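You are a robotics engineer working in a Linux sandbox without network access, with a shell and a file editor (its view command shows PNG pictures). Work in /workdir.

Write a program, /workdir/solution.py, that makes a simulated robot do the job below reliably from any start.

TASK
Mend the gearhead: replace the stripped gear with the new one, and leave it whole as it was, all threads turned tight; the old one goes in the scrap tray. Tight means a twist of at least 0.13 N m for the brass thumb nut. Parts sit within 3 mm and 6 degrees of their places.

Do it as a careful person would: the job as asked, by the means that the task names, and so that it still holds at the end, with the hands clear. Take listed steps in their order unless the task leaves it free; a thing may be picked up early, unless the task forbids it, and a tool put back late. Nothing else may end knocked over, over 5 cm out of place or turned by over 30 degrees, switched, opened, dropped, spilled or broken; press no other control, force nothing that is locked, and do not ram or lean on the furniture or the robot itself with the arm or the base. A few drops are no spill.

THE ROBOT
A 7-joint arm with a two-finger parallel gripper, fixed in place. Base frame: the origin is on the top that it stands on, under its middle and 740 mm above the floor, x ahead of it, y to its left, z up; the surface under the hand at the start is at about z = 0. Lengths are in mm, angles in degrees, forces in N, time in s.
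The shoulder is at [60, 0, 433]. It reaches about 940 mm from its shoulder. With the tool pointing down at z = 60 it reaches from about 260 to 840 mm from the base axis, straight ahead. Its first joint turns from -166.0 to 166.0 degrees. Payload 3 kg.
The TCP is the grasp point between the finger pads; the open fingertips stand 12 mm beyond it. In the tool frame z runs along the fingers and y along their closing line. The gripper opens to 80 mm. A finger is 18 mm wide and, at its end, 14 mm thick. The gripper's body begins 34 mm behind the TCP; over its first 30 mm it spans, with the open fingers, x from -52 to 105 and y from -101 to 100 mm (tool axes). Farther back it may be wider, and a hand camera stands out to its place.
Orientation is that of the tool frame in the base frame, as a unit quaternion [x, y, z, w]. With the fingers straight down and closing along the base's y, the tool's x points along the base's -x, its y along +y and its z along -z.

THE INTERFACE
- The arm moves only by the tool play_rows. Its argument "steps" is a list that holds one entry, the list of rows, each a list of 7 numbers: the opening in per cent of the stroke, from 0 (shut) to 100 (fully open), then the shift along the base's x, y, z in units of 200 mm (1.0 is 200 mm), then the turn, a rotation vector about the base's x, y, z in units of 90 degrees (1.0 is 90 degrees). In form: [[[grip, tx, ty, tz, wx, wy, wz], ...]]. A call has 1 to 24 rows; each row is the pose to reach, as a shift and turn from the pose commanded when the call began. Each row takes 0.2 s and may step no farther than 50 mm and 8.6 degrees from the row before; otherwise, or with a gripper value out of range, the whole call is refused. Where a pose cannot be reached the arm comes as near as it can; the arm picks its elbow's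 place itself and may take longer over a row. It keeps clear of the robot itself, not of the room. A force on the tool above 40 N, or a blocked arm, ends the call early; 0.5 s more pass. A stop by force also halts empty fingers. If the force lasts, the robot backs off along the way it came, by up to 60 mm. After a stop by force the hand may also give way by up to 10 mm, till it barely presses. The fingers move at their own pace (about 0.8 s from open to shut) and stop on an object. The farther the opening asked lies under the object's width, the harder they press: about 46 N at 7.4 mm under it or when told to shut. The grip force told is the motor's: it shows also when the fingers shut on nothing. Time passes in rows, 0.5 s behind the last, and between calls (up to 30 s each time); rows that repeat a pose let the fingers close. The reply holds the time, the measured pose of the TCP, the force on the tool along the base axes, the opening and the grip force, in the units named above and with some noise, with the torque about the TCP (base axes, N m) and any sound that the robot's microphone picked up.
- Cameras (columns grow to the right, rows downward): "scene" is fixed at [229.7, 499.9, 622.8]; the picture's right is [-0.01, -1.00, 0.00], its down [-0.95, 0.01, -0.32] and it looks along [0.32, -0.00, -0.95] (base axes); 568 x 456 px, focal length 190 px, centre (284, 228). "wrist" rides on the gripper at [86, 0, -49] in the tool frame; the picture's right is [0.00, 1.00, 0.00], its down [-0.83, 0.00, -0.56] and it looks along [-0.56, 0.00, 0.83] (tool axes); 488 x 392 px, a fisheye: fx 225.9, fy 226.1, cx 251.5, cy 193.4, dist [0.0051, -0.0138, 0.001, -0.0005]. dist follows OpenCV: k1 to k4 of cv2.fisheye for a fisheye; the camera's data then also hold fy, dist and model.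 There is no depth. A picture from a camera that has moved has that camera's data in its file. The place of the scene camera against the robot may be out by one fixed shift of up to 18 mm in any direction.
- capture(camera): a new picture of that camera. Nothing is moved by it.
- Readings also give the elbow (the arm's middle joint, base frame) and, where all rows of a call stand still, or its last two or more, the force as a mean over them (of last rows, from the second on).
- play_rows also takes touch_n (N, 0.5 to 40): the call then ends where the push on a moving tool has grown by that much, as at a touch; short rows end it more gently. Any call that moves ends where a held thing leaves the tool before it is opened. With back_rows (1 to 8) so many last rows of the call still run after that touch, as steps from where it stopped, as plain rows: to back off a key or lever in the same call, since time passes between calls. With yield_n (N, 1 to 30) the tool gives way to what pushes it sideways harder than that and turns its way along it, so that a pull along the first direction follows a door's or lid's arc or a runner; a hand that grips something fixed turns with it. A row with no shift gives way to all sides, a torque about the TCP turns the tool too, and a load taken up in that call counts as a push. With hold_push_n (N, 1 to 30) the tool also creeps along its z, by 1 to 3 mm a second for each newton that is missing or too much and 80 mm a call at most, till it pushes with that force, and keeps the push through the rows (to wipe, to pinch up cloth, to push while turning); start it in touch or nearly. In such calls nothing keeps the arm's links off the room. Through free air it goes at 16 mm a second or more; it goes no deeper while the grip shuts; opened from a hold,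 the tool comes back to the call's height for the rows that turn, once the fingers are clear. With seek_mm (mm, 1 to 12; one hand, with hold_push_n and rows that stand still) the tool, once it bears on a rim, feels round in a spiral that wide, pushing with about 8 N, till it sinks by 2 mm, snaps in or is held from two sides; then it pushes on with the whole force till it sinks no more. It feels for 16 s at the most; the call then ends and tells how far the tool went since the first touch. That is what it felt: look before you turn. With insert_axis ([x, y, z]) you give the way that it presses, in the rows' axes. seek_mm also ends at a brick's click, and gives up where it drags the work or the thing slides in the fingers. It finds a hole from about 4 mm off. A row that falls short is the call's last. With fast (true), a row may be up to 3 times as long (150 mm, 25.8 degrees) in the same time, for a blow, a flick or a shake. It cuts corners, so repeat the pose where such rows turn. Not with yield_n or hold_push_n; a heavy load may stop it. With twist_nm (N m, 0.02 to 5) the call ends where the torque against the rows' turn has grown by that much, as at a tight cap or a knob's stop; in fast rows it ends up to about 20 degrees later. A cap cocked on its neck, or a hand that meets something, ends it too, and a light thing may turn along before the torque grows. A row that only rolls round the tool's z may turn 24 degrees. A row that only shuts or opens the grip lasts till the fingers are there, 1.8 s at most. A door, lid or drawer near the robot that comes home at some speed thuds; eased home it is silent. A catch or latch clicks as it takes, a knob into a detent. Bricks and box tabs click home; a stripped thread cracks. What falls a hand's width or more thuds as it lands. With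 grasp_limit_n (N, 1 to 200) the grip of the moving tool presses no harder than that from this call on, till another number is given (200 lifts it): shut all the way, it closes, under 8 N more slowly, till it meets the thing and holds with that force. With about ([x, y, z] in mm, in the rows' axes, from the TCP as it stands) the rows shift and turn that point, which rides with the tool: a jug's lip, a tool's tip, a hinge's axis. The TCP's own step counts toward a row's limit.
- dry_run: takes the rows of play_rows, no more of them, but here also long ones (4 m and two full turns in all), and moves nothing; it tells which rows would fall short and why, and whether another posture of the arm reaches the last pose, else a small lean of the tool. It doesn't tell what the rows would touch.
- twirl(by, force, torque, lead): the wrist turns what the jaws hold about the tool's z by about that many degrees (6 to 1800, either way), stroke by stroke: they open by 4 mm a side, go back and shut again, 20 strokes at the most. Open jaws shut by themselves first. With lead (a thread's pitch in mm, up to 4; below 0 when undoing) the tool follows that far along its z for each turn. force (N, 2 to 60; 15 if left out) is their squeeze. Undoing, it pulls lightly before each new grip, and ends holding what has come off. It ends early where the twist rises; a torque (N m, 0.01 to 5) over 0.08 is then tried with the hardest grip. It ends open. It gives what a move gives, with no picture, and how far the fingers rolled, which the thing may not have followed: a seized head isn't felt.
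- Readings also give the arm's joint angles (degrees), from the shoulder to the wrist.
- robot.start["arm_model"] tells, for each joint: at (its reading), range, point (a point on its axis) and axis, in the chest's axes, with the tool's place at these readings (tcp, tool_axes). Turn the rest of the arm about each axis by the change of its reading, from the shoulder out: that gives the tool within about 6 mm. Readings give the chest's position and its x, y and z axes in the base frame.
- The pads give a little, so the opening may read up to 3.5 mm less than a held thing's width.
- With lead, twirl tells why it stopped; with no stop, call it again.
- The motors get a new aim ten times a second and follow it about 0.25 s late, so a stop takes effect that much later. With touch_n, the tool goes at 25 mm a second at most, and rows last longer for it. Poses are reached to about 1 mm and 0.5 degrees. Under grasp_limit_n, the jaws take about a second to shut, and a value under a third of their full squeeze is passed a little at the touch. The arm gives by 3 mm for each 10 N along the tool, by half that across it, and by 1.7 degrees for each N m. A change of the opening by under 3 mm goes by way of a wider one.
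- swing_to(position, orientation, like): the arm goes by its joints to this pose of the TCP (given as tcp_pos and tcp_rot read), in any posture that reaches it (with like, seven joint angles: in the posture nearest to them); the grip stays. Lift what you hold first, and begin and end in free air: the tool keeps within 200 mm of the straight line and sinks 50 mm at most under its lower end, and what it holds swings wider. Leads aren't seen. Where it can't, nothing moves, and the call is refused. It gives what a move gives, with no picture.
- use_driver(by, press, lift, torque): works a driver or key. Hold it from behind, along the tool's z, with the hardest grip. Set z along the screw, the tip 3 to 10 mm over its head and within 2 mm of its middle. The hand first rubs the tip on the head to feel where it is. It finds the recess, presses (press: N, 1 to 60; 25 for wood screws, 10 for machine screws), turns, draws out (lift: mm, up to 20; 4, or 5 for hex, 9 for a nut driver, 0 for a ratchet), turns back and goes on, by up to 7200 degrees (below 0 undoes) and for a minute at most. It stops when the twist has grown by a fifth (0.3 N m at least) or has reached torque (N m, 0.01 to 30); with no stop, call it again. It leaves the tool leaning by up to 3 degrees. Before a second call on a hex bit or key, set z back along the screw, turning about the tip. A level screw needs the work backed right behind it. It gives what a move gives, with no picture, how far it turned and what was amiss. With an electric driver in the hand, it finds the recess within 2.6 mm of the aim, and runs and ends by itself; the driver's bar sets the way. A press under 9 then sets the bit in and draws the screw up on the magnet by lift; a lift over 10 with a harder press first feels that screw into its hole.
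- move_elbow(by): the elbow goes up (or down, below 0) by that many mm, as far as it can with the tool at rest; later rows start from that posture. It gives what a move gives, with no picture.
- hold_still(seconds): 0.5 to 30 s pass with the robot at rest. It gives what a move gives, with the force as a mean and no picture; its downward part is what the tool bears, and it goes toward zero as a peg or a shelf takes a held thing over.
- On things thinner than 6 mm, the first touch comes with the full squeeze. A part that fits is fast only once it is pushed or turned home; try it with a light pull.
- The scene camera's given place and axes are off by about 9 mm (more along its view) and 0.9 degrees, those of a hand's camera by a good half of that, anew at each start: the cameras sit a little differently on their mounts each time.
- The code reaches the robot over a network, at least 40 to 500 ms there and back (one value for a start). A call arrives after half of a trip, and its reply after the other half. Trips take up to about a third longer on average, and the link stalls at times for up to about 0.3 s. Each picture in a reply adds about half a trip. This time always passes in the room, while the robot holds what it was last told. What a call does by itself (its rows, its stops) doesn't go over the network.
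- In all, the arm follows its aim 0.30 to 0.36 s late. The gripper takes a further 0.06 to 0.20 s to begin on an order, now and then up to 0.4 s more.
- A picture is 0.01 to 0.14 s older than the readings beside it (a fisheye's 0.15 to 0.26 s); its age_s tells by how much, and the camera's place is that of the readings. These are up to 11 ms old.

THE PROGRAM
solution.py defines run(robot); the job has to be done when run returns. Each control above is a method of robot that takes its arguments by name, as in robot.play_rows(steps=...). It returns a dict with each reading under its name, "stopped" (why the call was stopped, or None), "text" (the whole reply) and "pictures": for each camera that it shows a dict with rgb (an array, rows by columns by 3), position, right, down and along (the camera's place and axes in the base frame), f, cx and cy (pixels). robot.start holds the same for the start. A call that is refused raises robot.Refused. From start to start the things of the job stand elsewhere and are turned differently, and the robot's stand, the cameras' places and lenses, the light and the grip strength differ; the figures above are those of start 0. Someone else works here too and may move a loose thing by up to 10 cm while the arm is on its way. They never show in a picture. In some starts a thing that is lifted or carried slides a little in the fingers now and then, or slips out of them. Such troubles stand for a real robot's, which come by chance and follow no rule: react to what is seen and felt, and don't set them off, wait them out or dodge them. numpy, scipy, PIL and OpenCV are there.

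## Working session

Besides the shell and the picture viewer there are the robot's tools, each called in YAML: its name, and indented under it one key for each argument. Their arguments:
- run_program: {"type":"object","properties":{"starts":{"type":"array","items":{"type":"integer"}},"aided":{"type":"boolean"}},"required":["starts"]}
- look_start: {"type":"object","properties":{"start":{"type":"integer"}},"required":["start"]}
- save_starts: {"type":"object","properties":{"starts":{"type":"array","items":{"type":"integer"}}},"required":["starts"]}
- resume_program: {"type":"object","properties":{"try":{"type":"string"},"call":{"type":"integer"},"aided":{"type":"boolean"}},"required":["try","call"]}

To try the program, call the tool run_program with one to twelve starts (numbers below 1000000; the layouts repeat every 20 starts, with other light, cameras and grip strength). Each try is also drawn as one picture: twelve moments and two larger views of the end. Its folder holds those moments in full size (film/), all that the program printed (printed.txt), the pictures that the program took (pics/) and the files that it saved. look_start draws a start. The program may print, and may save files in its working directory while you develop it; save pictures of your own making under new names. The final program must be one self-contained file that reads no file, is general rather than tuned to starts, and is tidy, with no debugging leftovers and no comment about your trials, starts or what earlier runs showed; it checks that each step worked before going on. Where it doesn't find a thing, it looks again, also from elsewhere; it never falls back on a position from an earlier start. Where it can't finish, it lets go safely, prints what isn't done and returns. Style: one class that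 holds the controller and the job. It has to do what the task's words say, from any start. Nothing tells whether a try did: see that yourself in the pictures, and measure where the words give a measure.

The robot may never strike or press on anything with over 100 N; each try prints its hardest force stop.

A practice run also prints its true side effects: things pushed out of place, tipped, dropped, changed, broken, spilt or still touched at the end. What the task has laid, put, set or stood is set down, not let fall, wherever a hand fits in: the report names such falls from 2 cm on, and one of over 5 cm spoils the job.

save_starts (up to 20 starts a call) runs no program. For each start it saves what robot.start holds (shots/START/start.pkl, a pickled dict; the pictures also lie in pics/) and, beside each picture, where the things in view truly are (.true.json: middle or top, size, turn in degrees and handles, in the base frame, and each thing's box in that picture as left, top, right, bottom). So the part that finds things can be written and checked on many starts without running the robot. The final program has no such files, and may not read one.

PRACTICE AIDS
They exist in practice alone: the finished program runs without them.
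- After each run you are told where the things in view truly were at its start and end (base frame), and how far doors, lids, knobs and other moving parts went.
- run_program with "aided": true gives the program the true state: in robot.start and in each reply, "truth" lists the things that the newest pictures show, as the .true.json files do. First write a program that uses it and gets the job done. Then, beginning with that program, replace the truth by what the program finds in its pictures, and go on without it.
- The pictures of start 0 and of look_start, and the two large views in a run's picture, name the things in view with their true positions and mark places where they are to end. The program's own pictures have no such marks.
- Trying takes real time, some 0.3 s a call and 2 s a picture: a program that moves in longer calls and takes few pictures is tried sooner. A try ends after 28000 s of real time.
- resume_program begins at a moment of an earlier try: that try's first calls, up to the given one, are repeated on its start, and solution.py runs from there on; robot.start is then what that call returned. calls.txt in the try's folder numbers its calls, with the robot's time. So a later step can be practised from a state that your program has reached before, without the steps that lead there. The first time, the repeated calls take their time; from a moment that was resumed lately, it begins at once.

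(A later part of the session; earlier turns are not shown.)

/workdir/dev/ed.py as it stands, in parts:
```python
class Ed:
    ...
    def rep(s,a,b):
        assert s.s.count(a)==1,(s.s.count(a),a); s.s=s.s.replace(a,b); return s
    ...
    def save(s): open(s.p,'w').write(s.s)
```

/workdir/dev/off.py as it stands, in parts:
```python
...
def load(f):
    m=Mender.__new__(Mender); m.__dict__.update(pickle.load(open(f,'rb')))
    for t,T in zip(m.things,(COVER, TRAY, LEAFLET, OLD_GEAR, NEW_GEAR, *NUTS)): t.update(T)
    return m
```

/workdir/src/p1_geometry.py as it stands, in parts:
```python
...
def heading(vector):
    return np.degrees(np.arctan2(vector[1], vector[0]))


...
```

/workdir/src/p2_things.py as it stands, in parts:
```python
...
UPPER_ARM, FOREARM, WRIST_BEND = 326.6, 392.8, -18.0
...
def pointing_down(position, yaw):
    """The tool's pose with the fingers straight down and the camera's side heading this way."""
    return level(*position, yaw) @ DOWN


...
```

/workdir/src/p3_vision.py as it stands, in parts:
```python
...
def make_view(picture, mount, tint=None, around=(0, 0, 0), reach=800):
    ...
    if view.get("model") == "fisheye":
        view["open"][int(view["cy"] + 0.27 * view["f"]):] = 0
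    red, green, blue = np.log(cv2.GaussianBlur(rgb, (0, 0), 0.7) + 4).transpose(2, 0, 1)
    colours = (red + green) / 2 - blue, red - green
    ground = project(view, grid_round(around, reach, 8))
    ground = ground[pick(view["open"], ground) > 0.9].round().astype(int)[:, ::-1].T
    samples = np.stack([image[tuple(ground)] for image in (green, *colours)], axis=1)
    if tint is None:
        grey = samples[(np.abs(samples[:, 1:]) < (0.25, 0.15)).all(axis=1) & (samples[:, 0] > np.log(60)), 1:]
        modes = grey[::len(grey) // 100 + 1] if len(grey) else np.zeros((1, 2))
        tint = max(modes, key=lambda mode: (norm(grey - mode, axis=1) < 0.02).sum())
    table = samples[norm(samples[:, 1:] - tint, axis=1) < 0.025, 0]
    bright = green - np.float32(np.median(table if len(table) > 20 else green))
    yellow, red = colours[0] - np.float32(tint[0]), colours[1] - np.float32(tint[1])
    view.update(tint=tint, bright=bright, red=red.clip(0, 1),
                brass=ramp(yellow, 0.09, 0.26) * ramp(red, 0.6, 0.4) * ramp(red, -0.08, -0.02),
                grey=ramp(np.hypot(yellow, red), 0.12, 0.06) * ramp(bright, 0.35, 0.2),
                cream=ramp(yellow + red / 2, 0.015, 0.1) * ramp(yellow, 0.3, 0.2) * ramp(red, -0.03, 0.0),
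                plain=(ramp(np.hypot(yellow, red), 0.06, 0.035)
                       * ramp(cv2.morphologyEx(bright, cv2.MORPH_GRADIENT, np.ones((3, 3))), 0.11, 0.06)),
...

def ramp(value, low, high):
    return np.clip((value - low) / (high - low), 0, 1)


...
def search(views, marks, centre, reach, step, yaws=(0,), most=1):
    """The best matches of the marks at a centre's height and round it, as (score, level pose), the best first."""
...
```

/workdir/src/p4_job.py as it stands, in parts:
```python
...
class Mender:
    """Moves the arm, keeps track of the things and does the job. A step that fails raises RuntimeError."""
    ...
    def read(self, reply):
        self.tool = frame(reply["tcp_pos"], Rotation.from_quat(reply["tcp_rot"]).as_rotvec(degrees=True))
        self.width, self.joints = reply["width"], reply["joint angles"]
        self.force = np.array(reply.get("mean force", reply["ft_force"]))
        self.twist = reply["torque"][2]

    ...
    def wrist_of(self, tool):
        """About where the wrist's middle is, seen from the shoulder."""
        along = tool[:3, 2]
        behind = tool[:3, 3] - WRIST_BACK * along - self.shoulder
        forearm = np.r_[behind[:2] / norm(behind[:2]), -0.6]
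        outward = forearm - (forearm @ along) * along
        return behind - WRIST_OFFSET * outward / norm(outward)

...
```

```bash
cd /workdir && sed -n 481,950p src/p4_job.py
```

```text
        LOG("sighting", part["name"], score, pose[:3, 3], pose[:3, 3] - part["pose"][:3, 3])
        if score < (0.22 if "drums" in part else 0.35) or norm((pose - part["pose"])[:3, 3]) > 5:
            raise RuntimeError(f"the {part['name']} is not where it was")
        part["pose"] = pose

    def free_spots(self, part):
        """Places on bare table with room for a part and the hand, the handiest first."""
        spots, room = self.table
        others = [(below(thing["pose"]), thing["size"]) for thing in self.things
                  if thing["pose"] is not None and thing is not part and "size" in thing]
        if part is not self.cover and self.on_gearhead(self.cover):
            others += [(spot, self.cover["size"] + 25) for spot in self.free_spots(self.cover)[:1]]
        for centre, size in others + self.taken:
            room = np.minimum(room, norm(spots - centre, axis=1) - size)
        out, away = norm((spots - self.shoulder)[:, :2], axis=1), norm(spots - below(self.head), axis=1)
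        cost = away + 4 * (410 - out).clip(min=0) + 3 * (out - 620).clip(min=0)
        cost += 8 * (0.7 * part["size"] + 52 - room).clip(min=0)
        if self.leaflet["pose"] is not None:
            cost += 2 * (apply(inv(self.leaflet["pose"]), spots)[:, 1] + 300).clip(min=0)
        order = np.argsort(cost)
        return spots[order][room[order] > part["size"] + 5]

    # ------------------------------------------------------------ taking and putting

    def grip(self, part, grasp, width):
        """Comes up to a part along the fingers, looks once more, and closes on it."""
        self.travel(grasp @ level(z=-HOVER), width + 14, part)
        before = part["pose"]
        if part is self.cover or not self.in_place(part):
            self.sighting(part, self.look())
        grasp = part["pose"] @ inv(before) @ grasp
        self.settle(grasp @ level(z=-HOVER))
        if self.creep(grasp @ level(z=-6), 8) or self.creep(grasp, 8):
            raise RuntimeError(f"the fingers met something on their way to the {part['name']}")
        self.settle(grasp)
        self.take(part, width)

    def take(self, part, width):
        part["sure"] = False
        self.set_fingers(0, grasp_limit_n=part["squeeze"])
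        if not width - 4.5 < self.width < width + 3:
            self.set_fingers(width + 14)
            raise RuntimeError(f"the fingers did not close on the {part['name']}")
        self.held, self.held_width, self.hold = part, self.width, inv(self.tool) @ part["pose"]
        self.hold[1, 3] -= apply(self.hold, part.get("middle", part["handle"][:3, 3]))[1]
        self.hold_seen = self.hold_in_picture(self.look())

    def hold_in_picture(self, view):
        """The held part's pose in the tool's frame, as it looks in this view."""
        part, pose = self.held, self.tool @ self.hold
        if "drums" not in part:
            return inv(self.tool) @ fit([view], part, pose, range(6), (8, 5, 3, 2, 2))[1]

        def moved(values):
            return frame((values[0], 0, values[1]), (0, values[2], 0)) @ self.hold

        def merit(values):
            return likeness(patches, part, self.tool @ moved(values)) - 0.004 * values[0] ** 2 - 1e-4 * values[2] ** 2

        patches = [patch(view, part, middle_of(part, pose), 10)]
        return moved(ranked(climb(merit, start, (1, 1, 3), 3) for start in ((0, 0, 0), (0, 5, 0)))[0][1])

    def check_hold(self):
        """Looks whether the held part has slid in the fingers. The cover's new pose shows well enough to go by."""
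        seen = self.hold_in_picture(self.look())
        slide = seen @ inv(self.hold_seen)
        LOG("slide", self.held["name"], slide[:3, 3], turn_of(slide))
        if self.held is self.cover:
            self.hold = seen
        elif abs(slide[0, 3]) > 3.5 or norm(turn_of(slide)) > 13:
            raise RuntimeError(f"the {self.held['name']} has slid in the fingers")

    def let_go(self):
        """Opens the fingers and draws them back."""
        part, self.held = self.held, None
        part["pose"] = self.tool @ self.hold
        self.set_fingers(self.width + 14)
        self.move(self.tool @ level(z=-HOVER), 20)

    def pick_up(self, part):
        """Takes a part along its axis from wherever it is. A round one is first stood up in the open if need be."""
        for _ in range(7):
            self.locate(part)
            if self.in_place(part) and part["name"] == "thumb nut":
                return self.unscrew(part)
            grasp = self.grasp_along_axis(part)
            if grasp is not None:
                self.grip(part, grasp, part["width"])
                return self.lift(part["mouth"] + 8, 45 if part["pose"][2, 3] > 75 else 0)
            self.stand_up(part)
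        raise RuntimeError(f"the {part['name']} would not stand up")

    def lift(self, gently, farther):
        if self.creep(raised(self.tool, gently), 15, 5):
            raise RuntimeError(f"the {self.held['name']} sticks")
        if farther:
            self.move(raised(self.tool, farther), 20)

    def grasp_along_axis(self, part):
        handle = part["pose"] @ part["handle"]
        if part is self.cover:
            grasps = [handle @ level(yaw=yaw) @ DOWN for yaw in range(0, 360, 15)]
            on_case = [self.home(part) @ inv(part["pose"]) @ grasp for grasp in grasps]
            costs = [abs(self.roll_of(grasp) + 45) + 15 * abs(yaw % 180 - 90) + 500 * (not self.can_reach(grasp))
                     for grasp, yaw in zip(on_case, range(0, 360, 15))]
            return self.best_pose(grasps, costs, part, part["width"] + 14, 1)
        if self.in_place(part):
            return pointing_down(handle[:3, 3], heading(self.head[:, 0]))
        grasps = [handle @ level(yaw=yaw) @ DOWN for yaw in range(0, 360, 10) if tilt_of(handle) < 15]
        return self.best_pose(grasps, [self.effort(grasp) for grasp in grasps], part, part["width"] + 14, 4)

    def leaning_grasps(self, part):
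        """Ways to take a round part across one of its drums or by its ends: (the tool's pose, the width)."""
        pose, first, widest, last = part["pose"], part["drums"][0], part["drums"][1], part["drums"][-1]
        tilt, azimuth = tilt_of(pose), heading(pose[:, 2])
        across = azimuth + np.array([0, 180]) if 15 < tilt < 165 else range(0, 360, 10)
        holds = [(np.mean(ends), 2 * radius, across) for radius, *ends in {widest, last if tilt < 90 else first}]
        if abs(tilt - 90) < 15:
            holds.append((last[2] / 2, last[2], azimuth + np.array([90, 270])))
        floor = box(-2000, 2000, -2000, 2000, -9, apply(pose, part["points"])[:, 2].min() + 2)
        solids = [floor] + placed(pose, part["solids"])
        for z, width, yaws in holds:
            fingers = finger_points(width + 4)
            for yaw in yaws:
                for leaning in LEANS:
                    for back in (2, 4, 6, 8, 10, 11.5):
                        grasp = pointing_down(apply(pose, (0, 0, z)), yaw) @ lean(leaning) @ level(z=-back)
                        if clearance(apply(grasp, fingers), solids) > 0.5:
                            yield grasp, width
                            break

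    def best_leaning_grasp(self, part):
        """The grasp that lets a round part be set down most nearly upright: (pose, width, the lean to do so)."""
        def outcome(grasp):
            axis = (inv(grasp) @ part["pose"])[:3, 2]
            off = np.abs(np.degrees(np.arccos((uprights @ axis).clip(-1, 1))) - rests)
            costs = 4 * np.where(off < TIPPING, rests + off, 300).min(axis=0) + 0.3 * np.abs(LEANS)
            return costs.min(), LEANS[costs.argmin()]

        if "drums" not in part:
            return None
        uprights, rests = np.array([(DOWN @ lean(leaning))[2, :3] for leaning in LEANS]), np.c_[list(part["rests"])]
        choices = list(self.leaning_grasps(part))
        costs = [outcome(grasp)[0] + 0.3 * tilt_of(grasp @ DOWN) + self.effort(grasp) + 20 * (width < 19)
                 for grasp, width in choices]
        best = self.best_pose([grasp for grasp, _ in choices], costs, part, [width + 14 for _, width in choices], 2)
        return next(((grasp, width, outcome(grasp)[1]) for grasp, width in choices if grasp is best), None)

    def stand_up(self, part):
        """Takes a round part with the hand leaning, and sets it down in the open, more upright than it was."""
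        if not (choice := self.best_leaning_grasp(part)):
            raise RuntimeError(f"the {part['name']} lies where the hand cannot take it")
        grasp, width, leaning = choice
        LOG("stand_up", yaw_and_lean(grasp), width, leaning, self.room(grasp, self.obstacles(part), width + 14))
        self.grip(part, grasp, width)
        if self.creep(raised(self.tool, 6) @ level(z=-HOVER), 15, 5):
            raise RuntimeError(f"the {part['name']} sticks")
        self.park(leaning)

    def poses_over(self, spot, floor, leaning=0.0):
        """Tool poses, one for each of many yaws, at which the held part rests on a floor at this spot."""
        poses = []
        for yaw in range(0, 360, 15):
            tool = pointing_down((0, 0, 0), yaw) @ lean(leaning)
            points = apply(tool @ self.hold, self.held["points"])
            poses.append(shifted(tool, np.r_[spot[:2] - points[:, :2].mean(axis=0), floor - points[:, 2].min()]))
        return poses

    def handy(self, pose):
        """Whether the held part, set down at this pose, either stands or can be turned further upright."""
        place, azimuth = pose[:3, 3] * (1, 1, 0) + (0, 0, 16), heading(pose[:, 2])
        grasps = pointing_down(place, azimuth) @ lean(LEANS[0]), pointing_down(place, azimuth + 180) @ lean(LEANS[-1])
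        return tilt_of(pose) < TIPPING or any(
            self.can_reach(grasp) and self.room(grasp, self.obstacles(), 60) > 20 for grasp in grasps)

    def park(self, leaning=0.0):
        """Sets the held part down on a free spot of the table."""
        part, tried = self.held, []
        for spot in self.free_spots(part):
            if any(norm(spot - other) < 40 for other in tried) or len(tried) > 40:
                continue
            tried.append(spot)
            poses = [pose for pose in self.poses_over(spot, 0, leaning)
                     if part is self.cover or self.handy(pose @ self.hold)]
            goal = self.best_pose(poses, [self.effort(pose) for pose in poses], least=15 + abs(leaning) / 3)
            if goal is not None:
                self.travel(self.within_reach(raised(goal, 70)))
                if self.looks_free(spot, part["size"] + 10):
                    return self.set_down(goal, 0)
                self.taken.append((spot, 0))
        raise RuntimeError(f"there is no room for the {part['name']}")

    def looks_free(self, spot, size):
        view = self.look()
        view["blockers"] += placed(self.tool @ self.hold, [solid - (0, 0, 0, 7) for solid in self.held["solids"]])
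        plain, shown = layer([view], "plain", spot + np.vstack([ring(radius, 0, 24) for radius in np.arange(5, size, 6)]))
        LOG("park", spot, (plain[shown > 0] < 0.3).sum(), shown.sum())
        return (plain[shown > 0] < 0.3).sum() < 0.05 * max(shown.sum(), 20)

    def set_down(self, goal, floor):
        """Lowers the held part over a goal till it touches the floor there, and lets go."""
        gap = apply(goal @ self.hold, self.held["points"])[:, 2].min() - floor
        self.move(raised(goal, 14 - gap), 30)
        self.creep(raised(self.tool, -20), 2.5, 2)
        LOG("set_down", apply(self.tool @ self.hold, self.held["points"])[:, 2].min() - floor)
        self.let_go()

    def put_back(self, seat, twists):
        """Lowers the held part onto its pin, shaft or stud, and works it down to its seat.

        twists: the turns about the tool's z that let it past what it meets on its way down.
        """
        def gap():
            return (self.tool @ self.hold)[2, 3] - seat[2, 3]

        part = self.held
        mouth = part["home"][2, 3] + part["mouth"] - seat[2, 3]
        self.travel(raised(seat, SHAFT_TOP_Z + 25 - seat[2, 3]) @ inv(self.hold))
        self.check_hold()
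        if part is self.cover:
            self.come_down(raised(seat, SHAFT_TOP_Z + 5 - RIM_Z) @ inv(self.hold))
        self.come_down(raised(seat, mouth + 5) @ inv(self.hold))
        free = self.force
        for turn in 2 * twists:
            self.creep(raised(self.tool, -gap() - 3), 3, 2)
            LOG("seat", gap(), self.force - free)
            if gap() < 1.5:
                return
            if gap() > mouth - 3.5:
                self.play([self.tool] * 3, hold_push_n=6, seek_mm=4)
                LOG("seek", gap(), self.tool[:3, 3] - (seat @ inv(self.hold))[:3, 3])
                continue
            self.play([self.tool] * 3)
            ease = 0.15 * (self.force - free) * (1, 1, 0)
            self.play(steps_between(self.tool, shifted(self.tool, ease) @ level(yaw=turn), turn=2.5), hold_push_n=4)
            LOG("twist", turn, gap(), ease)
        if gap() > min(6, mouth - 3.5):
            raise RuntimeError(f"the {part['name']} does not go home")

    def check_home(self, part):
        part["sure"] = False
        self.locate(part)
        if not self.seated(part):
            raise RuntimeError(f"the {part['name']} is not home")

    # ------------------------------------------------------------ thumb nuts

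    def over_stud(self, nut, z, roll):
        return self.at_roll(np.r_[nut["pose"][:2, 3], z], roll)

    def stroke(self, way, **options):
        """Grips, turns a nut by one stroke along its thread (1: off, -1: on), lets go and turns back."""
        def row(opening, share):
            return [opening / 0.8, 0, 0, way * share * STROKE / 360 * PITCH / 200, 0, 0, way * share * STROKE / 90]

        shares = np.arange(1, 11) / 10
        rise = row(0, 1)[3]
        back = [[*row(NUT_OPENING, 1 - share)[:3], rise, *row(0, 1 - share)[4:]] for share in (0, *shares)]
        self.opening = NUT_OPENING
        return self.call([row(NUT_SQUEEZE, share) for share in (0, *shares)] + back, **options)

    def roll_to(self, goal):
        """Turns the open hand about its own axis."""
        turn = self.roll_of(self.tool) - self.roll_of(goal)
        count = int(abs(turn) / 23) + 1
        self.call([[self.opening / 0.8, 0, 0, 0, 0, 0, turn * index / count / 90] for index in range(1, count + 1)])
        self.settle(goal)

    def reach_for(self, nut, roll):
        """Brings the open fingers down round a nut on its stud."""
        self.travel(self.over_stud(nut, NUT_GRIP_Z + HOVER, roll), NUT_OPENING + 4, nut)
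        self.sighting(nut, self.look())
        self.opening = NUT_OPENING
        self.settle(self.over_stud(nut, self.tool[2, 3], roll))
        if self.creep(self.over_stud(nut, nut["pose"][2, 3] + NUT_GRIP_Z - NUT_SEAT_Z, roll), 8):
            raise RuntimeError("the fingers met something on their way to the thumb nut")

    def unscrew(self, nut):
        """Turns a nut off its stud, and ends holding it."""
        self.reach_for(nut, ROLL_OFF)
        for _ in range(18):
            self.settle(self.over_stud(nut, nut["pose"][2, 3] + NUT_GRIP_Z - NUT_SEAT_Z, ROLL_OFF), 1.5)
            if stopped := self.stroke(1):
                raise RuntimeError(stopped)
            nut["pose"] = raised(nut["pose"], STROKE / 360 * PITCH)
            if nut["pose"][2, 3] > NUT_SEAT_Z + THREAD:
                nut["pose"][2, 3] = NUT_SEAT_Z + THREAD
                self.settle(self.over_stud(nut, nut["pose"][2, 3] + nut["handle"][2, 3], ROLL_OFF))
                self.take(nut, nut["width"])
                if not self.creep(raised(self.tool, 12), 10, 2):
                    return self.move(raised(self.tool, 20))
                self.held = None
                self.set_fingers(NUT_OPENING)
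        raise RuntimeError("the thumb nut does not come off")

    def screw_on(self, nut, height):
        """Turns a nut down from this height above its seat till it is tight."""
        for count in range(18):
            z = NUT_GRIP_Z + max(height - 2.5 - count * STROKE / 360 * PITCH, 0.7)
            self.settle(self.over_stud(nut, z, ROLL_ON), 1.5)
            if self.stroke(-1, twist_nm=SNUG):
                LOG("snug", count, self.twist, self.roll_of(self.tool))
                if self.tighten(nut):
                    return
                self.roll_to(self.over_stud(nut, z, ROLL_ON))
        raise RuntimeError("the thumb nut does not get tight")

    def tighten(self, nut):
        """Turns on in small steps with the hardest grip, feeling the twist at each. Tells whether it got tight."""
        self.set_fingers(NUT_OPENING)
        if self.roll_of(self.tool) > ROLL_OFF - 120:
            self.roll_to(self.over_stud(nut, NUT_GRIP_Z, ROLL_OFF - 120))
        self.settle(level(*nut["pose"][:2, 3], NUT_GRIP_Z) @ frame(turn=turn_of(self.tool)))
        self.set_fingers(0, grasp_limit_n=nut["squeeze"])
        twists, tight = [0.0] * 6, False
        while not tight and len(twists) < 26 and (len(twists) < 12 or np.mean(twists[-3:]) > 0.05):
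            self.move(self.tool @ level(yaw=6))
            twists.append(self.twist)
            tight = np.mean(twists[-2:]) > TIGHT or np.mean(twists[-6:]) > 0.8 * TIGHT
        LOG("tighten", tight, twists[6:])
        self.set_fingers(NUT_OPENING)
        return tight

    # ------------------------------------------------------------ the steps

    def take_off(self, part):
        """Takes a part off the gearhead and sets it down on the table."""
        self.locate(part)
        if self.on_gearhead(part):
            self.pick_up(part)
            self.park()

    def in_tray(self, part):
        self.locate(part)
        middle = middle_of(part, part["pose"])
        return self.floor_at(middle) == TRAY_FLOOR and middle[2] < 35

    def scrap(self, gear):
        """Sets the gear down in the tray. One that has fallen in is set down anew, if the hand can get at it."""
        if self.in_tray(gear) and not self.best_leaning_grasp(gear):
            return
        self.pick_up(gear)
        self.lay_in_tray()
        self.find_tray()
        if not self.in_tray(gear):
            raise RuntimeError("the stripped gear does not lie in the tray")

    def lay_in_tray(self):
        for _ in range(4):
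            self.find_tray()
            tray, poses, costs = self.tray["pose"], [], []
            for spot in lattice((0, -22, 22), (0, -14, 14), [0]):
                for leaning in (0, -10, 10):
                    poses += self.poses_over(apply(tray, spot), TRAY_FLOOR, leaning)
                    costs += [self.effort(pose) + 3 * norm(spot) + 12 * abs(leaning) for pose in poses[len(costs):]]
            goal = self.best_pose(poses, costs, least=8)
            if goal is None:
                raise RuntimeError("the hand cannot get into the tray")
            self.travel(self.within_reach(raised(goal, 90)))
            if any(norm((pose - tray)[:2, 3]) < 15 for pose in self.matches(self.look(), self.tray, below(tray), 140, 1)):
                return self.set_down(goal, TRAY_FLOOR)
        raise RuntimeError("the scrap tray does not stay put")

    def find_tray(self):
        for point in self.leads_to(self.tray):
            if view := self.look_at(point, 210):
                for pose in self.matches(view, self.tray, point, 140, 1):
                    LOG("tray", pose[:2, 3])
                    self.tray["pose"] = pose
                    return
        raise RuntimeError("the scrap tray is not to be seen")

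    def align_hold(self):
        """A round part has no yaw of its own, so it is given the tool's."""
        turn = level(yaw=-heading((inv(DOWN) @ self.hold)[:, 0]))
        self.hold, self.hold_seen = self.hold @ turn, self.hold_seen @ turn

    def fit_gear(self, gear):
        self.pick_up(gear)
        self.align_hold()
        self.put_back(self.home(gear), (8, 8, -16, -16, 24, 16, -30, -20, 30, 20))
        self.let_go()
        self.check_home(gear)

    def fit_cover(self, cover):
        self.pick_up(cover)
        self.put_back(self.home(cover), (1.5, -3, 4.5, -6, 3, 0, 1.5, -3, 1.5))
        self.let_go()
        self.check_home(cover)
        self.head = raised(cover["pose"], -RIM_Z)

    def fit_nut(self, nut):
        """Stands a nut on its stud and screws it down. One that is found down on the cover is just tightened."""
        self.locate(nut)
        if self.seated(nut):
            self.reach_for(nut, ROLL_ON)
            self.screw_on(nut, 0)
        else:
            self.pick_up(nut)
            self.align_hold()
            seat = self.at_roll(raised(self.home(nut), THREAD)[:3, 3], ROLL_ON) @ DOWN
            self.put_back(seat, (20, -20))
            nut["pose"], self.held = seat, None
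            self.set_fingers(NUT_OPENING)
            self.screw_on(nut, THREAD)
        self.move(raised(self.tool, HOVER), 20)
        self.check_home(nut)

    def run(self):
        first, second = self.nuts
        steps = [("find the gearhead", lambda _: self.find_gearhead(), self.cover),
                 ("take off the first thumb nut", self.take_off, first),
                 ("take off the second thumb nut", self.take_off, second),
                 ("take off the cover", self.take_off, self.cover),
                 ("put the stripped gear in the scrap tray", self.scrap, self.old_gear),
                 ("fit the new gear", self.fit_gear, self.new_gear),
                 ("put the cover back", self.fit_cover, self.cover),
                 ("tighten the first thumb nut", self.fit_nut, first),
                 ("tighten the second thumb nut", self.fit_nut, second)]
        while steps and self.attempt(*steps[0]):
            steps.pop(0)
        self.retire()
        print("Not done: " + "; ".join(step[0] for step in steps) if steps else "The gearhead is mended.")

    def attempt(self, name, step, part):
        """Does a step; after a failure it takes the hand clear, looks for the part anew and tries again."""
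        for count in range(6):
            try:
                if count:
                    self.recover()
                LOG("STEP", name)
                step(part)
                return True
            except (RuntimeError, self.robot.Refused) as trouble:
                print(f"Trying to {name}: {trouble}.")
                LOG("TROUBLE", trouble)
                part["sure"] = False
                self.failed += [] if self.chosen is None else [self.chosen]
                self.chosen = None
        return False

    def recover(self):
        """Takes the hand clear, and sets down what it holds."""
        if not self.held and self.width < 24:
            self.set_fingers(30)
        self.creep(raised(self.tool, 45 if self.tool[2, 3] < 260 else 1), 20, 5)
        if self.held:
            self.park()

    def retire(self):
        """Ends with the hand empty and high above the work."""
        try:
            if self.held:
                self.recover()
        except (RuntimeError, self.robot.Refused) as trouble:
            print(f"Trying to find a place for what the hand holds: {trouble}.")
        try:
            if self.held:
                self.creep(raised(self.tool, -self.tool[2, 3]), 3)
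                self.let_go()
            self.follow(self.climb_from(self.tool, SAFE_Z))
        except (RuntimeError, self.robot.Refused) as trouble:
            print(f"Trying to take the hand clear: {trouble}.")


def run(robot):
    Mender(robot).run()
```

```bash
cd /workdir && cat dev/shim.py dev/drops.py dev/off.py dev/ed.py dev/show.py; cat dev/t19.py; ls dev runs | head -300 | tr '\n' ' '
```

```text
# ---- development shim
import pickle, time, traceback
_LOG=open('log.txt','w'); _S={'t':0,'n':0,'pic':0}; _P=[]
np.set_printoptions(precision=2,suppress=True,linewidth=250)
_KEY={'thumb nut':'thumb','cover':'gearhead cover','new gear':'new gear','stripped gear':'stripped gear'}
DROPS=None
def LOG(*a):
    if a[0]=='STEP':
        pickle.dump({k:v for k,v in _S['m'].__dict__.items() if k!='robot'},open('state_%d.pkl'%_S['n'],'wb'))
    if a[0]=='locate' and _S.get('truth'):
        c=[t for t in _S['truth'] if 'centre' in t and _KEY[a[1]] in t['name']]
        if c: t=min(c,key=lambda t:norm(np.array(t['centre'])-a[3])); a=(*a,'TRUE',t['centre'],t['tilt'],t['yaw'])
    print('[%d %.0fs p%d]'%(_S['n'],_S['t'],_S['pic']-1),*['%.3f'%x if isinstance(x,(float,np.floating)) else x for x in a],file=_LOG,flush=True)
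class _Spy:
    def __init__(s,r): s._r=r; s.start=r.start; s.Refused=r.Refused; s.calls=open('trace.txt','w')
    def __getattr__(s,n):
        def f(**k):
            m=_S.get('m'); drop=False
            if DROPS and n=='play_rows' and m.held:
                if _S.get('carry') is not m.hold_seen and _S.get('fresh',True): _S['left']=DROPS(m.held['name']); _S['fresh']=False
                rows=k['steps'][0]
                if 'hold_push_n' not in k and 'grasp_limit_n' not in k and np.abs(np.array(rows)[:,1:]).max()>0.01:
                    if _S['left']<len(rows):
                        j=_S['left']; k=dict(steps=[rows[:j]+[[min(100,(m.width+12)/.8),*r[1:]] for r in (rows+rows[-1:]*3)[j:j+3]]]); drop=True
                    _S['left']-=len(rows)
            elif m and not m.held: _S['fresh']=True
            o=getattr(s._r,n)(**k); _S['n']+=1
            if drop:
                LOG('DROP',m.held['name'],apply(inv(m.head),o['tcp_pos']).round()); _S['fresh']=True
                o=s._r.play_rows(steps=[[[0,0,0,0,0,0,0]]*3]); _S['n']+=1
            if o.get('truth'): _S['truth']=o['truth']
            if o.get('time_s'): _S['t']=o['time_s']
            if n=='capture':
                m=_S['m']; _S['pic']+=1
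                _P.append(dict(pic=o['pictures'][k['camera']],tool=m.tool,width=m.width,mount=m.mount.copy(),tint=m.tint,head=m.head,hold=m.hold,held=m.held and m.held['name'],truth=o.get('truth')))
                tr=[(t['name'][:11],t['centre'],t['tilt']) for t in o.get('truth') or [] if 'centre' in t and norm(np.array(t['centre'])-m.tool[:3,3])<190 and any(w in t['name'] for w in('gear','nut'))]
                print(_S['n'],'pic',_S['pic']-1,tr,file=s.calls,flush=True)
            elif 'tcp_pos' in o:
                T=frame(o['tcp_pos'],Rotation.from_quat(o['tcp_rot']).as_rotvec(degrees=True)); y,w=yaw_and_lean(T)
                print(_S['n'],n[:5],len(k['steps'][0]) if 'steps' in k else '',{a:b for a,b in k.items() if a!='steps'} or '','t',o['time_s'],o['tcp_pos'],'yaw %.1f'%y,w[:2].round(1),'F',o.get('mean force',o['ft_force']),'Tz',o['torque'][2],'w',o['width'],o['gripper_force'],'j',[round(x) for x in o['joint angles']],(o['stopped'] or '')[:90],''.join(l for l in o['text'].split('\n') if l.startswith(('sound','heard'))),file=s.calls,flush=True)
                m=_S.get('m')
                if m and m.held and o.get('truth'):
                    key=_KEY[m.held['name']]
                    c=[(apply(inv(T),t['centre']),t['tilt']) for t in o['truth'] if 'centre' in t and key in t['name']]
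                    if c:
                        c=min(c,key=lambda e:norm(e[0])); last=_S.get('inhand')
                        if not last or last[2] is not m.held or norm(last[0]-c[0])>1.6 or abs(last[1]-c[1])>1.5:
                            _S['inhand']=(*c,m.held); LOG('  TRUE in hand',m.held['name'],c[0].round(1),c[1])
                elif m and not m.held: _S['inhand']=None
                extra=set(o)-_S.setdefault('keys',set())
                if extra: _S['keys']|=extra; print('   newkeys',{a:str(o[a])[:200] for a in extra if _S['n']>1 and a not in('truth','pictures')},file=s.calls,flush=True)
            return o
        return f
def run(robot):
    m=_S['m']=Mender(_Spy(robot)); t0=time.time()
    try: (globals().get('HOOK') or Mender.run)(m)
    except Exception: traceback.print_exc()
    finally: pickle.dump(_P,open('log.pkl','wb')); print('sim %.0f s, real %.0f s, cpu %.0f'%(_S['t'],time.time()-t0,time.process_time()))

_R={'n':0}
def DROPS(name):
    if 'rng' not in _R: _R['rng']=np.random.default_rng(int(np.asarray(_S['m'].robot.start['pictures']['wrist']['rgb']).sum()))
    r=_R['rng']
    if _R['n']>=3 or r.random()>(0.35 if 'nut' in name else 0.5): return 10**6
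    _R['n']+=1
    return int(r.integers(3,42))
import glob,pickle,sys
src=''.join(open(f).read() for f in sorted(glob.glob('/workdir/src/p[1-4]_*.py')))
exec(compile(src,'src','exec'))
np.set_printoptions(precision=2,suppress=True,linewidth=200)
DBG=[]
def LOG(*a): print(*a)
def load(f):
    m=Mender.__new__(Mender); m.__dict__.update(pickle.load(open(f,'rb')))
    for t,T in zip(m.things,(COVER, TRAY, LEAFLET, OLD_GEAR, NEW_GEAR, *NUTS)): t.update(T)
    return m
class Ed:
    def __init__(s,p): s.p='/workdir/src/'+p; s.s=open(s.p).read()
    def rep(s,a,b):
        assert s.s.count(a)==1,(s.s.count(a),a); s.s=s.s.replace(a,b); return s
    def sub(s,a,b,new):
        assert s.s.count(a)==1,(s.s.count(a),a)
        i=s.s.index(a); j=s.s.index(b,i); s.s=s.s[:i]+new+s.s[j:]; return s
    def save(s): open(s.p,'w').write(s.s)
import sys,pickle; sys.path.insert(0,'dev')
from mont import mont
import cv2
L=pickle.load(open(sys.argv[1]+'/log.pkl','rb'))
idx=[int(i) for i in sys.argv[2].split(',')]
ims=[]
for i in idx:
    im=L[i]['pic']['rgb'][...,::-1].copy(); cv2.putText(im,str(i)+' '+L[i].get('tag',''),(4,14),0,0.45,(0,255,255),1); ims.append(im)
mont(ims,'z.png',cols=int(sys.argv[3]),sc=float(sys.argv[4]),gamma=0.85)
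exec(open('dev/off.py').read())
import json,time
class Stop(Exception): pass
class R:
    start=pickle.load(open('shots/0/start.pkl','rb'))
def world(s):
    T={}
    for f in glob.glob('shots/%d/pics/*.true.json'%s):
        j=json.load(open(f))
        for t in (j if isinstance(j,list) else j.get('things',j.get('truth'))): T[t['name']]=t
    m=Mender(R); c=T['gearhead cover']; m.head=level(*c['centre'][:2],0,c['yaw']); m.fixed=ARM_BASE+placed(m.head,STAND+[GANTRY])
    if 'leaflet' in T: m.leaflet['pose']=level(*T['leaflet']['centre'][:2],0,T['leaflet']['yaw'])
    m.tray['pose']=m.head@level(-250,40)
    m.tool=m.at_roll(m.head[:3,3]+(0,0,300),-45); m.opening=m.width=30
    return m,T
def how(m,g):
    gr=m.grasp_along_axis(g)
    if gr is not None: return 'axis %.0f'%m.room(gr,m.obstacles(g),32)
    out=[]
    def grip(part,grasp,width): out.append('lean %.0f w%.0f room %.0f'%(tilt_of(grasp@DOWN),width,m.room(grasp,m.obstacles(g),width+14))); raise Stop
    m.grip=grip
    try: m.stand_up(g)
    except Stop: return out[0]
    except RuntimeError: return 'NONE'
def LOG(*a): pass
if __name__=='__main__':
  for s in range(20):
    m,T=world(s)
    if 'new gear' not in T: print(s,'unseen'); continue
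    g=m.new_gear; c=T['new gear']; g['pose']=level(*c['centre'][:2]); t=time.time()
    print(s,apply(inv(m.head),c['centre'])[:2].round(),c['tilt'],'leaflet',m.leaflet['pose'] is not None and (inv(m.head)@m.leaflet['pose'])[:2,3].round(),how(m,g),'%.1fs'%(time.time()-t))
dev: base.py cal.pkl cam.py drops.py e1.py e2.py e3.py e4.py e5.py e6.py e7.py e8.py ed.py h1.py h2.py h3.py h4.py jt.py lib.py m1.py m2.py mont.py mount0.npy mount0b.npy off.py shim.py show.py stats.py t1.py t10.py t11.py t12.py t13.py t14.py t15.py t16.py t17.py t18.py t19.py t2.py t20.py t21.py t22.py t23.py t24.py t25.py t3.py t4.py t5.py t6.py t7.py t8.py t9.py  runs: 002_start6 003_start0 004_start0 005_start0 006_start0 007_start0 008_start0 009_start0 010_start1 010_start10 010_start11 010_start12 010_start2 010_start26 010_start3 010_start4 010_start5 010_start7 010_start8 010_start9 011_start0 012_start0 012_start3 012_start4 012_start5 013_start4 014_start0 014_start1 014_start10 014_start11 014_start12 014_start13 014_start14 014_start2 014_start3 014_start6 014_start7 014_start8 015_start3 016_start0 017_start0 018_start0 019_start0 020_start1 020_start11 020_start13 020_start15 020_start16 020_start17 020_start18 020_start19 020_start2 020_start3 020_start7 020_start9 021_start3 022_start21 022_start23 022_start27 022_start29 022_start32 022_start46 023_start46 024_start46 025_start20 025_start21 025_start23 025_start24 025_start25 025_start28 025_start30 025_start34 025_start35 025_start36 025_start46 025_start47 026_start28 027_start60 027_start61 027_start62 027_start63 027_start64 027_start65 027_start67 027_start69 027_start71 027_start72 027_start73 027_start78 
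```

```bash
cd /workdir && python3 - <<'E'
import sys; sys.path.insert(0,'dev')
from ed import Ed
e=Ed('p3_vision.py')
e.rep('''        grey = samples[(np.abs(samples[:, 1:]) < (0.25, 0.15)).all(axis=1) & (samples[:, 0] > np.log(60)), 1:]
        modes = grey[::len(grey) // 100 + 1] if len(grey) else np.zeros((1, 2))
        tint = max(modes, key=lambda mode: (norm(grey - mode, axis=1) < 0.02).sum())
''','''        tint = table_tint(samples[samples[:, 0] > np.log(45), 1:], colour_cast(view, colours))
''')
e.rep('''def ramp(value, low, high):''','''def colour_cast(view, colours):
    """A rough guess at the colours of grey things; the hand's camera sees the hand's own white body."""
    if view.get("model") != "fisheye":
        return np.zeros(2)
    top, bottom = (int(view["cy"] + share * view["f"]) for share in (0.74, 0.84))
    left = int(view["cx"]) - 40
    return np.array([np.median(image[top:bottom, left:left + 80]) for image in colours]) - (0.05, 0)


def table_tint(samples, cast):
    """The commonest colour among the samples that are nearly grey."""
    grey = samples[(np.abs(samples - cast) < (0.2, 0.15)).all(axis=1)]
    return max([cast, *grey[::len(grey) // 100 + 1]], key=lambda mode: (norm(grey - mode, axis=1) < 0.02).sum())


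def ramp(value, low, high):''')
e.save()
E
cat runs/027_start73/log.txt | cut -c1-200 | tail -50; cat dev/t25.py
```

```text
[5 13s p1] untwist -29.000 -1.000 -1.400 0.300
[7 17s p2] calibrate 0.882 [-1.9  -1.43 -5.62 -0.43  0.1  -0.3 ]
[13 32s p5] STEP take off the first thumb nut
[15 47s p6] sighting thumb nut 0.581 [552.43  64.29 141.  ] [-0.38  1.5   0.  ]
[32 120s p7]   TRUE in hand thumb nut [-0.2 -0.1 11.4] 0
[36 125s p8] park [434.13 162.23   0.  ] 0 96
[38 129s p8] set_down 0.669
[40 132s p8] STEP take off the second thumb nut
[42 136s p9] sighting thumb nut 0.588 [435.96  21.67 141.  ] [0.5 0.  0. ]
[44 143s p9] TROUBLE stopped in row 16: the force on the tool passed its limit at 40 N (the readings are from after the stop); the commanded pose is now the measured one
[45 146s p9] STEP take off the second thumb nut
[49 150s p11]   at home 0.735 [0.35 0.35 0.5 ]
[49 150s p11]   results [(0.71, 0), (0.78, 0)]
[49 150s p11] locate thumb nut 0.775 [435.34  21.3  141.  ] 0.000 TRUE [436.0, 22.0, 154.0] 0 99.000
[52 159s p12] sighting thumb nut 0.601 [435.84  21.8  141.  ] [0.5 0.5 0. ]
[71 233s p13]   TRUE in hand thumb nut [ 1.2  0.1 11.2] 1
[75 240s p14] park [569.13 312.23   0.  ] 0 96
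[77 244s p14] set_down 0.455
[79 247s p14] STEP take off the cover
[82 256s p15] sighting cover 0.822 [493.62  42.4  106.  ] [-0.52  0.17  0.  ]
[89 266s p16]   TRUE in hand cover [  0.2 -23.7  26.8] 0
[91 270s p16] untwist 37.300 9.300 12.000 0.141
[92 273s p16]   TRUE in hand cover [  0.6 -23.7  28.4] 1
[93 275s p16] untwist 30.100 2.100 2.700 0.374
[94 277s p16]   TRUE in hand cover [ -0.2 -22.5 117.2] 0
[94 277s p16] TROUBLE the cover has left the fingers
[96 281s p16] STEP take off the cover
[100 286s p18] locate cover 0.934 [329.31 312.23  -0.27] 0.222 TRUE [330.0, 313.0, 24.0] 0 -89.000
[100 286s p18] STEP put the stripped gear in the scrap tray
[104 293s p20]   at home 0.542 [-0.53  0.18  0.  ]
[104 293s p20]   results [(0.55, 0), (0.58, 0), (0.48, 4)]
[104 293s p20] locate stripped gear 0.582 [503.67  52.03  98.  ] 0.000 TRUE [504.0, 52.0, 115.0] 0 -135.000
[113 314s p21]   TRUE in hand stripped gear [-0.8 -0.3 17.6] 0
[116 319s p22] tray [700.8  189.56]
[120 328s p23] set_down -0.242
[124 333s p24] tray [700.8  189.56]
[128 339s p26]   results [(0.71, 0)]
[128 339s p26] locate stripped gear 0.709 [700.85 188.71   4.  ] 0.000 TRUE [702.0, 189.0, 21.0] 0 -75.000
[128 339s p26] STEP fit the new gear
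[133 353s p28]   results [(0.85, 0)]
[133 353s p28] locate new gear 0.847 [265.88 -51.26   0.  ] 0.000 TRUE [267.0, -51.0, 17.0] 0 20.000
[133 353s p28] stand_up (np.float64(180.0), array([ 0., 25.,  0.])) 44.400 25.000 32.924
[135 361s p29] sighting new gear 0.871 [265.51 -50.88   0.  ] [-0.38  0.38  0.  ]
[137 364s p29] TROUBLE the fingers met something on their way to the new gear
[138 367s p29] STEP fit the new gear
[139 371s p29] TROUBLE the arm fell short of a pose
[140 372s p29] TROUBLE the arm fell short of a pose
[141 374s p29] TROUBLE the arm fell short of a pose
[142 375s p29] TROUBLE the arm fell short of a pose
[143 376s p29] TROUBLE the arm fell short of a pose
exec(open('dev/lib.py').read())
S=sorted(int(f.split('/')[1]) for f in glob.glob('shots/*/start.pkl')); R=[]; ims=[]
for s in S:
    st=pickle.load(open('shots/%d/start.pkl'%s,'rb')); row=[s]
    T={}
    for f in glob.glob('shots/%d/pics/*.true.json'%(s%20)):
        j=json.load(open(f))
        for t in (j if isinstance(j,list) else j.get('things',j.get('truth'))): T[t['name']]=t
    c=T['gearhead cover']; head=level(*c['centre'][:2],0,c['yaw'])
    for cam in ('wrist','scene'):
        p=st['pictures'][cam]; v=make_view(p,np.zeros(6))
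        r,g,b=np.log(cv2.GaussianBlur(np.asarray(p['rgb'],np.float32),(0,0),.7)+4).transpose(2,0,1); Y,Rd=(r+g)/2-b,r-g
        px=project(v,apply(head,lattice(range(-350,350,10),range(-260,100,10),[0]))); ok=pick(v['open'],px)>.9
        t=[np.median(pick(i,px)[ok]) if ok.sum()>200 else np.nan for i in (Y,Rd,g)]
        row+=[*t,*(v['tint']-t[:2])]
        if cam=='wrist':
            sl=np.s_[int(p['cy']+.74*p['f']):int(p['cy']+.84*p['f']),int(p['cx']-40):int(p['cx']+40)]
            row+=[np.median(Y[sl])-t[0],np.median(Rd[sl])-t[1],np.median(g[sl])-t[2]]; ims.append(np.asarray(p['rgb'])[::3,::3,::-1])
    R.append(row)
R=np.array(R); np.set_printoptions(precision=2)
print('s  wY wR wG errY errR handY handR handG | sY sR sG errY errR')
print(np.nanpercentile(R,[0,5,50,95,100],axis=0))
print(R[(np.abs(R[:,[4,5,12,13]])>.03).any(axis=1)])
ims=[cv2.resize(i,(160,128)) for i in ims]; ims+=[ims[0]*0]*(-len(ims)%10)
cv2.imwrite('z.png',np.vstack([np.hstack(ims[i:i+10]) for i in range(0,len(ims),10)]))
```

```bash
cd /workdir && python3 dev/t25.py; awk '$1>=128 && $1<=140' runs/027_start73/trace.txt | cut -c1-330; awk '$1>=42 && $1<=45' runs/027_start73/trace.txt | cut -c1-330; grep -v '^Trying' runs/027_start73/printed.txt | head -20; python3 - <<'E'
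import pickle
st=pickle.load(open('/workdir/shots/0/start.pkl','rb'))
print(st['arm_model'])
E
```

```text
s  wY wR wG errY errR handY handR handG | sY sR sG errY errR
[[  0.    -0.13  -0.13   4.06  -0.01  -0.02   0.02  -0.04  -0.7   -0.12  -0.12   4.45  -0.01  -0.01]
 [  3.95  -0.1   -0.07   4.41  -0.01  -0.01   0.02  -0.04  -0.5   -0.1   -0.08   4.58  -0.01  -0.  ]
 [118.5   -0.03  -0.02   4.7   -0.    -0.     0.03   0.    -0.2   -0.03  -0.02   4.79   0.     0.  ]
 [154.05   0.06   0.04   4.97  -0.     0.     0.07   0.02   0.12   0.07   0.03   4.98   0.02   0.02]
 [158.     0.28   0.24   5.02   0.     0.01   0.08   0.05   0.51   0.09   0.06   5.03   0.02   0.03]]
[]
128 pic 26 [('stripped ge', [702.0, 189.0, 21.0], 0)]
129 play_ 20  t 345.9 [351.9, -150.5, 196.9] yaw -60.3 [-0.1 -0.1] F [-0.59, 0.0, 0.27] Tz 0.0 w 30.6 0.1 j [-16, -4, -12, 169, -3, 15, -145]  
130 play_ 5  t 347.7 [315.1, -128.3, 130.3] yaw -60.3 [-0.1 -0.1] F [-0.14, 0.23, 0.34] Tz 0.01 w 30.6 0.1 j [-28, 12, 7, 172, 18, -4, -159]  
131 pic 27 [('new gear', [267.0, -51.0, 17.0], 0)]
132 play_ 18  t 352.9 [317.7, -55.7, 96.2] yaw -179.4 [-0.2 -0.2] F [-0.8, 0.51, -0.25] Tz 0.01 w 30.6 0.1 j [2, 25, 2, 154, 119, -1, -115]  
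133 pic 28 [('new gear', [267.0, -51.0, 17.0], 0)]
134 play_ 8  t 361.1 [282.3, -52.4, 47.8] yaw 179.5 [ 0.4 25.1] F [0.2, -0.16, -0.73] Tz 0.0 w 58.8 0.1 j [-20, 50, 15, 130, 151, -30, -158]  
135 pic 29 [('new gear', [267.0, -51.0, 17.0], 0)]
136 play_ 2  t 362.6 [280.5, -51.1, 46.8] yaw -179.9 [-0.3 25.1] F [0.6, -0.2, 0.0] Tz 0.04 w 58.8 0.1 j [-19, 50, 14, 130, 150, -30, -157]  
137 play_ 7 {'touch_n': 8} t 364.2 [278.1, -51.2, 38.6] yaw 180.0 [-0.3 24.6] F [-0.8, -0.2, -0.3] Tz 0.0 w 58.8 0.0 j [-18, 51, 14, 130, 150, -28, -156] stopped in row 5: the arm was blocked (hand on something outside); the commanded pose is n 
138 play_ 9 {'touch_n': 20} t 366.7 [278.9, -51.4, 83.9] yaw 180.0 [-0.2 24.6] F [-0.7, -0.1, -0.6] Tz -0.01 w 58.8 0.0 j [-22, 43, 18, 135, 151, -32, -157]  
139 play_ 21  t 370.9 [318.4, -110.1, 110.8] yaw -94.6 [-0.5  6.8] F [0.3, 0.1, 0.3] Tz 0.01 w 58.8 0.0 j [-60, 40, 49, 148, 107, -33, -209]  
140 play_ 10 {'touch_n': 20} t 372.3 [317.6, -109.9, 118.4] yaw -94.8 [-0.6  6.2] F [0.0, -0.8, -0.6] Tz 0.0 w 58.8 0.0 j [-61, 38, 51, 149, 108, -32, -210]  
42 pic 9 [('steel outpu', [478.0, 26.0, 134.0], 0), ('gearhead co', [495.0, 42.0, 130.0], 0), ('brass thumb', [436.0, 22.0, 153.0], 0), ('gearhead ca', [495.0, 42.0, 83.0], 0)]
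43 play_ 9 {'touch_n': 8} t 139.0 [436.0, 21.5, 166.2] yaw 112.8 [0.4 0. ] F [-0.8, 1.5, 1.9] Tz 0.02 w 27.7 0.0 j [38, 11, -29, 158, 25, 13, 52]  
44 play_ 22  t 143.2 [436.3, 21.0, 165.8] yaw -54.0 [ 0. -0.] F [0.0, 0.1, 0.8] Tz 0.01 w 26.5 0.1 j [-1, 9, 4, 159, -3, 12, -121] stopped in row 16: the force on the tool passed its limit at 40 N (the readings are from a 
45 play_ 10 {'touch_n': 20} t 145.9 [437.1, 20.8, 211.3] yaw -54.0 [-0.1  0.1] F [-0.3, -0.9, 0.0] Tz -0.02 w 26.5 0.0 j [-2, -1, 5, 160, 0, 20, -123]  
Not done: fit the new gear; put the cover back; tighten the first thumb nut; tighten the second thumb nut
sim 377 s, real 681 s, cpu 49
{'at': [82.01, -0.31, 0.69, 131.73, 0.0, 48.58, 82.7], 'range': [[-164.0, 164.0], [-99.0, 99.0], [-164.0, 164.0], [6.0, 174.0], [-164.0, 164.0], [-33.0, 179.0], [-209.0, 119.0]], 'point': [[60.0, 0.0, 0.0], [60.0, 0.0, 0.0], [59.8, -1.7, 316.0], [70.2, 80.1, 316.5], [113.7, 419.9, 124.3], [113.7, 419.9, 124.3], [124.9, 507.2, 17.3]], 'axis': [[0.0, 0.0, 1.0], [-0.9903, 0.1389, 0.0], [-0.0008, -0.0054, 1.0], [-0.9919, 0.127, -0.0001], [0.0953, 0.7439, -0.6615], [-0.9919, 0.127, 0.0], [0.0, 0.0001, -1.0]], 'slides': [False, False, False, False, False, False, False], 'tcp': [124.9, 507.2, -82.7], 'tool_axes': [[-1.0, 0.0, 0.0], [0.0, 1.0, 0.0001], [0.0, 0.0001, -1.0]]}
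```

```bash
cd /workdir && python3 - <<'E'
import re,glob,numpy as np
for f in sorted(glob.glob('runs/02[0-7]*/trace.txt')):
    J=[];P=[]
    for l in open(f):
        m=re.search(r' j (\[[^\]]*\])',l)
        if m: J.append(eval(m.group(1))); P.append(l.split()[0])
    if not J: continue
    J=np.array(J); i=np.abs(J[:,4]).argmax()
    if abs(J[i,4])>45 or J[:,5].min()<5 or J[:,3].max()>166: print(f[5:-10],'j5',P[i],J[i],'min j6',J[J[:,5].argmin()],'max j4',J[:,3].max())
E
python3 - <<'E'
exec(open('/workdir/dev/off.py').read())
class R: start=pickle.load(open('/workdir/shots/0/start.pkl','rb'))
m=Mender(R)
for z in (20,60,130,200,330):
    row=[]
    for x in (280,310,340,370,400,430):
        t=pointing_down((x,0,z),180); w=m.wrist_of(t); span=norm(w); out=norm(w[:2])
        sag = np.degrees(np.arccos((span ** 2 + FOREARM ** 2 - UPPER_ARM ** 2) / (2 * span * FOREARM)))
        bend = heading((out, w[2])) - sag + 90
        row.append('%d: s%.0f b%.0f'%(x,span,bend))
    print(z,row)
E
```

```text
020_start1 j5 9 [100  17 -38 134  19  34 -71] min j6 [ 96  40   1 144   7  -4  60] max j4 153
020_start11 j5 146 [ 67  33 -35 166 -55 -23 -75] min j6 [ 69  43 -33 162 -49 -30 -76] max j4 173
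020_start13 j5 111 [ -15   23  -14  161  -57   -6 -132] min j6 [  47   39  -24  164  -38  -25 -102] max j4 171
020_start15 j5 17 [ 88  28 -22 128  23  28  54] min j6 [ 92  42  -2 135  18   3  43] max j4 154
020_start16 j5 131 [ -2  68 -25  65  30  53 -30] min j6 [ 37  24  -7 146  15  12 -64] max j4 173
020_start17 j5 262 [100  24  -9 154  51   5 -39] min j6 [ 41  49  36 152  34 -33 -68] max j4 159
020_start18 j5 141 [  4  28 -21 165 -42 -14 -94] min j6 [  7  37 -22 162 -38 -22 -95] max j4 172
020_start19 j5 138 [ 99  27  -6 155 -42  -3 -75] min j6 [  20   39   13  162   23  -21 -101] max j4 170
020_start2 j5 167 [  75  -26 -129  150  -57   23  -92] min j6 [-34  39  12 162  20 -22  37] max j4 171
020_start3 j5 122 [ 57  17  -8 166 -35  -4 -36] min j6 [ 65  36 -10 162 -20 -18 -29] max j4 170
020_start7 j5 9 [100  18 -29 131  16  34 -69] min j6 [ 99  40   0 143   0  -4  69] max j4 149
020_start9 j5 114 [ 86  42 -36 121  48  32  15] min j6 [ 106   34   -6  161  -12  -16 -112] max j4 168
022_start21 j5 39 [ 92  51 -12 109  24  22  78] min j6 [ 85  36   2 147  24  -3  33] max j4 156
022_start23 j5 208 [  -3   56   20  104  -37   27 -138] min j6 [  64   37   -9  160  -18  -18 -106] max j4 170
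022_start27 j5 126 [ 84  53 -19 101  30  31  56] min j6 [ 92  36   1 142 -11   2 -47] max j4 154
022_start29 j5 144 [ 69  38   9 138 -53   8 -21] min j6 [ 82  37   1 142 -23   1 -44] max j4 151
022_start32 j5 113 [ 60  43  -8 129  33  10  12] min j6 [ 84  37   1 142 -16   1 -50] max j4 152
022_start46 j5 190 [ 56  26  16 159  57  -8 -67] min j6 [ 56  26  16 159  57  -8 -67] max j4 162
025_start20 j5 149 [ 69  38   9 138 -54   7 -21] min j6 [ 81  36   2 142 -26   2 -42] max j4 151
025_start21 j5 146 [ 92  40   4 136 -42   4  17] min j6 [ 84  36   0 145 -14   0   8] max j4 159
025_start23 j5 262 [ 5 61  1 78 36 80 32] min j6 [  66   38  -12  160  -23  -19 -101] max j4 171
025_start24 j5 213 [ 92  33 -31 122  32  33 -70] min j6 [ 46  38  11 155  29 -15 -43] max j4 169
025_start25 j5 252 [101  58 -23 100  42  30  31] min j6 [ 86  37   2 156   6 -13 -48] max j4 163
025_start28 j5 118 [  7  26 -14 140  22  16  13] min j6 [  45   35   -1  148  -14   -3 -122] max j4 160
025_start30 j5 151 [  29   78   59  138 -127   69  117] min j6 [ 45  24 -25 168 -45 -14 -93] max j4 173
025_start34 j5 279 [104  41  -3 137  38   3  44] min j6 [ 41  37  -2 154  -8 -12 -63] max j4 166
025_start35 j5 318 [   9   20   46  150  -43   21 -138] min j6 [ 65  38  -7 162 -12 -20  -9] max j4 169
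025_start36 j5 146 [ 39  36 -16 134  40  15 -89] min j6 [  65   37   -1  148   -8   -4 -152] max j4 166
025_start46 j5 167 [ 67  36   6 140 -41   5 -38] min j6 [ 54  40   2 147  12  -7 -17] max j4 162
025_start47 j5 232 [103  33 -31 122  32  33 -48] min j6 [ 97  36   0 142  15   1 -67] max j4 152
027_start60 j5 76 [ 84  21 -16 138  41  32  41] min j6 [ 85  36   0 143  -9   0 -55] max j4 153
027_start61 j5 286 [115  64 -35  97  55  38  49] min j6 [ 81  35   1 144 -27   1  18] max j4 160
027_start62 j5 265 [-20  15  -7 167 -48  -2 -38] min j6 [-30  38   6 163  10 -22  25] max j4 172
027_start64 j5 115 [ 57  15  -6 168 -35  -3 -94] min j6 [ 49  36   4 157  10 -14 -27] max j4 168
027_start65 j5 187 [117  39 -11 138  59   8   5] min j6 [ 77  38  -1 144 -14  -3 -60] max j4 173
027_start67 j5 130 [ 82  57 -17  98  30  30  57] min j6 [ 73  25   2 142  22  -7 -17] max j4 150
027_start69 j5 255 [ 96  35 -29 118  30  34 -23] min j6 [ 83  35   1 143 -18   2 -49] max j4 150
027_start71 j5 197 [ 34  37   8 141 -70   5 -70] min j6 [ 30  40   1 148   4  -8  57] max j4 163
027_start72 j5 142 [  90  -60  -48  170  -45   67 -138] min j6 [  55    5   -4  172    1    3 -169] max j4 173
027_start73 j5 134 [ -20   50   15  130  151  -30 -158] min j6 [ -60   40   49  148  107  -33 -209] max j4 172
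20 ['280: s245 b-23', '310: s262 b-17', '340: s282 b-12', '370: s303 b-7', '400: s326 b-2', '430: s349 b2']
60 ['280: s212 b-18', '310: s232 b-12', '340: s254 b-7', '370: s277 b-2', '400: s302 b2', '430: s327 b7']
130 ['280: s163 b-1', '310: s188 b3', '340: s215 b7', '370: s242 b11', '400: s270 b14', '430: s298 b17']
200 ['280: s135 b27', '310: s164 b26', '340: s194 b26', '370: s224 b27', '400: s253 b28', '430: s283 b30']
330 ['280: s168 b73', '310: s192 b67', '340: s218 b62', '370: s245 b59', '400: s273 b57', '430: s301 b56']
```

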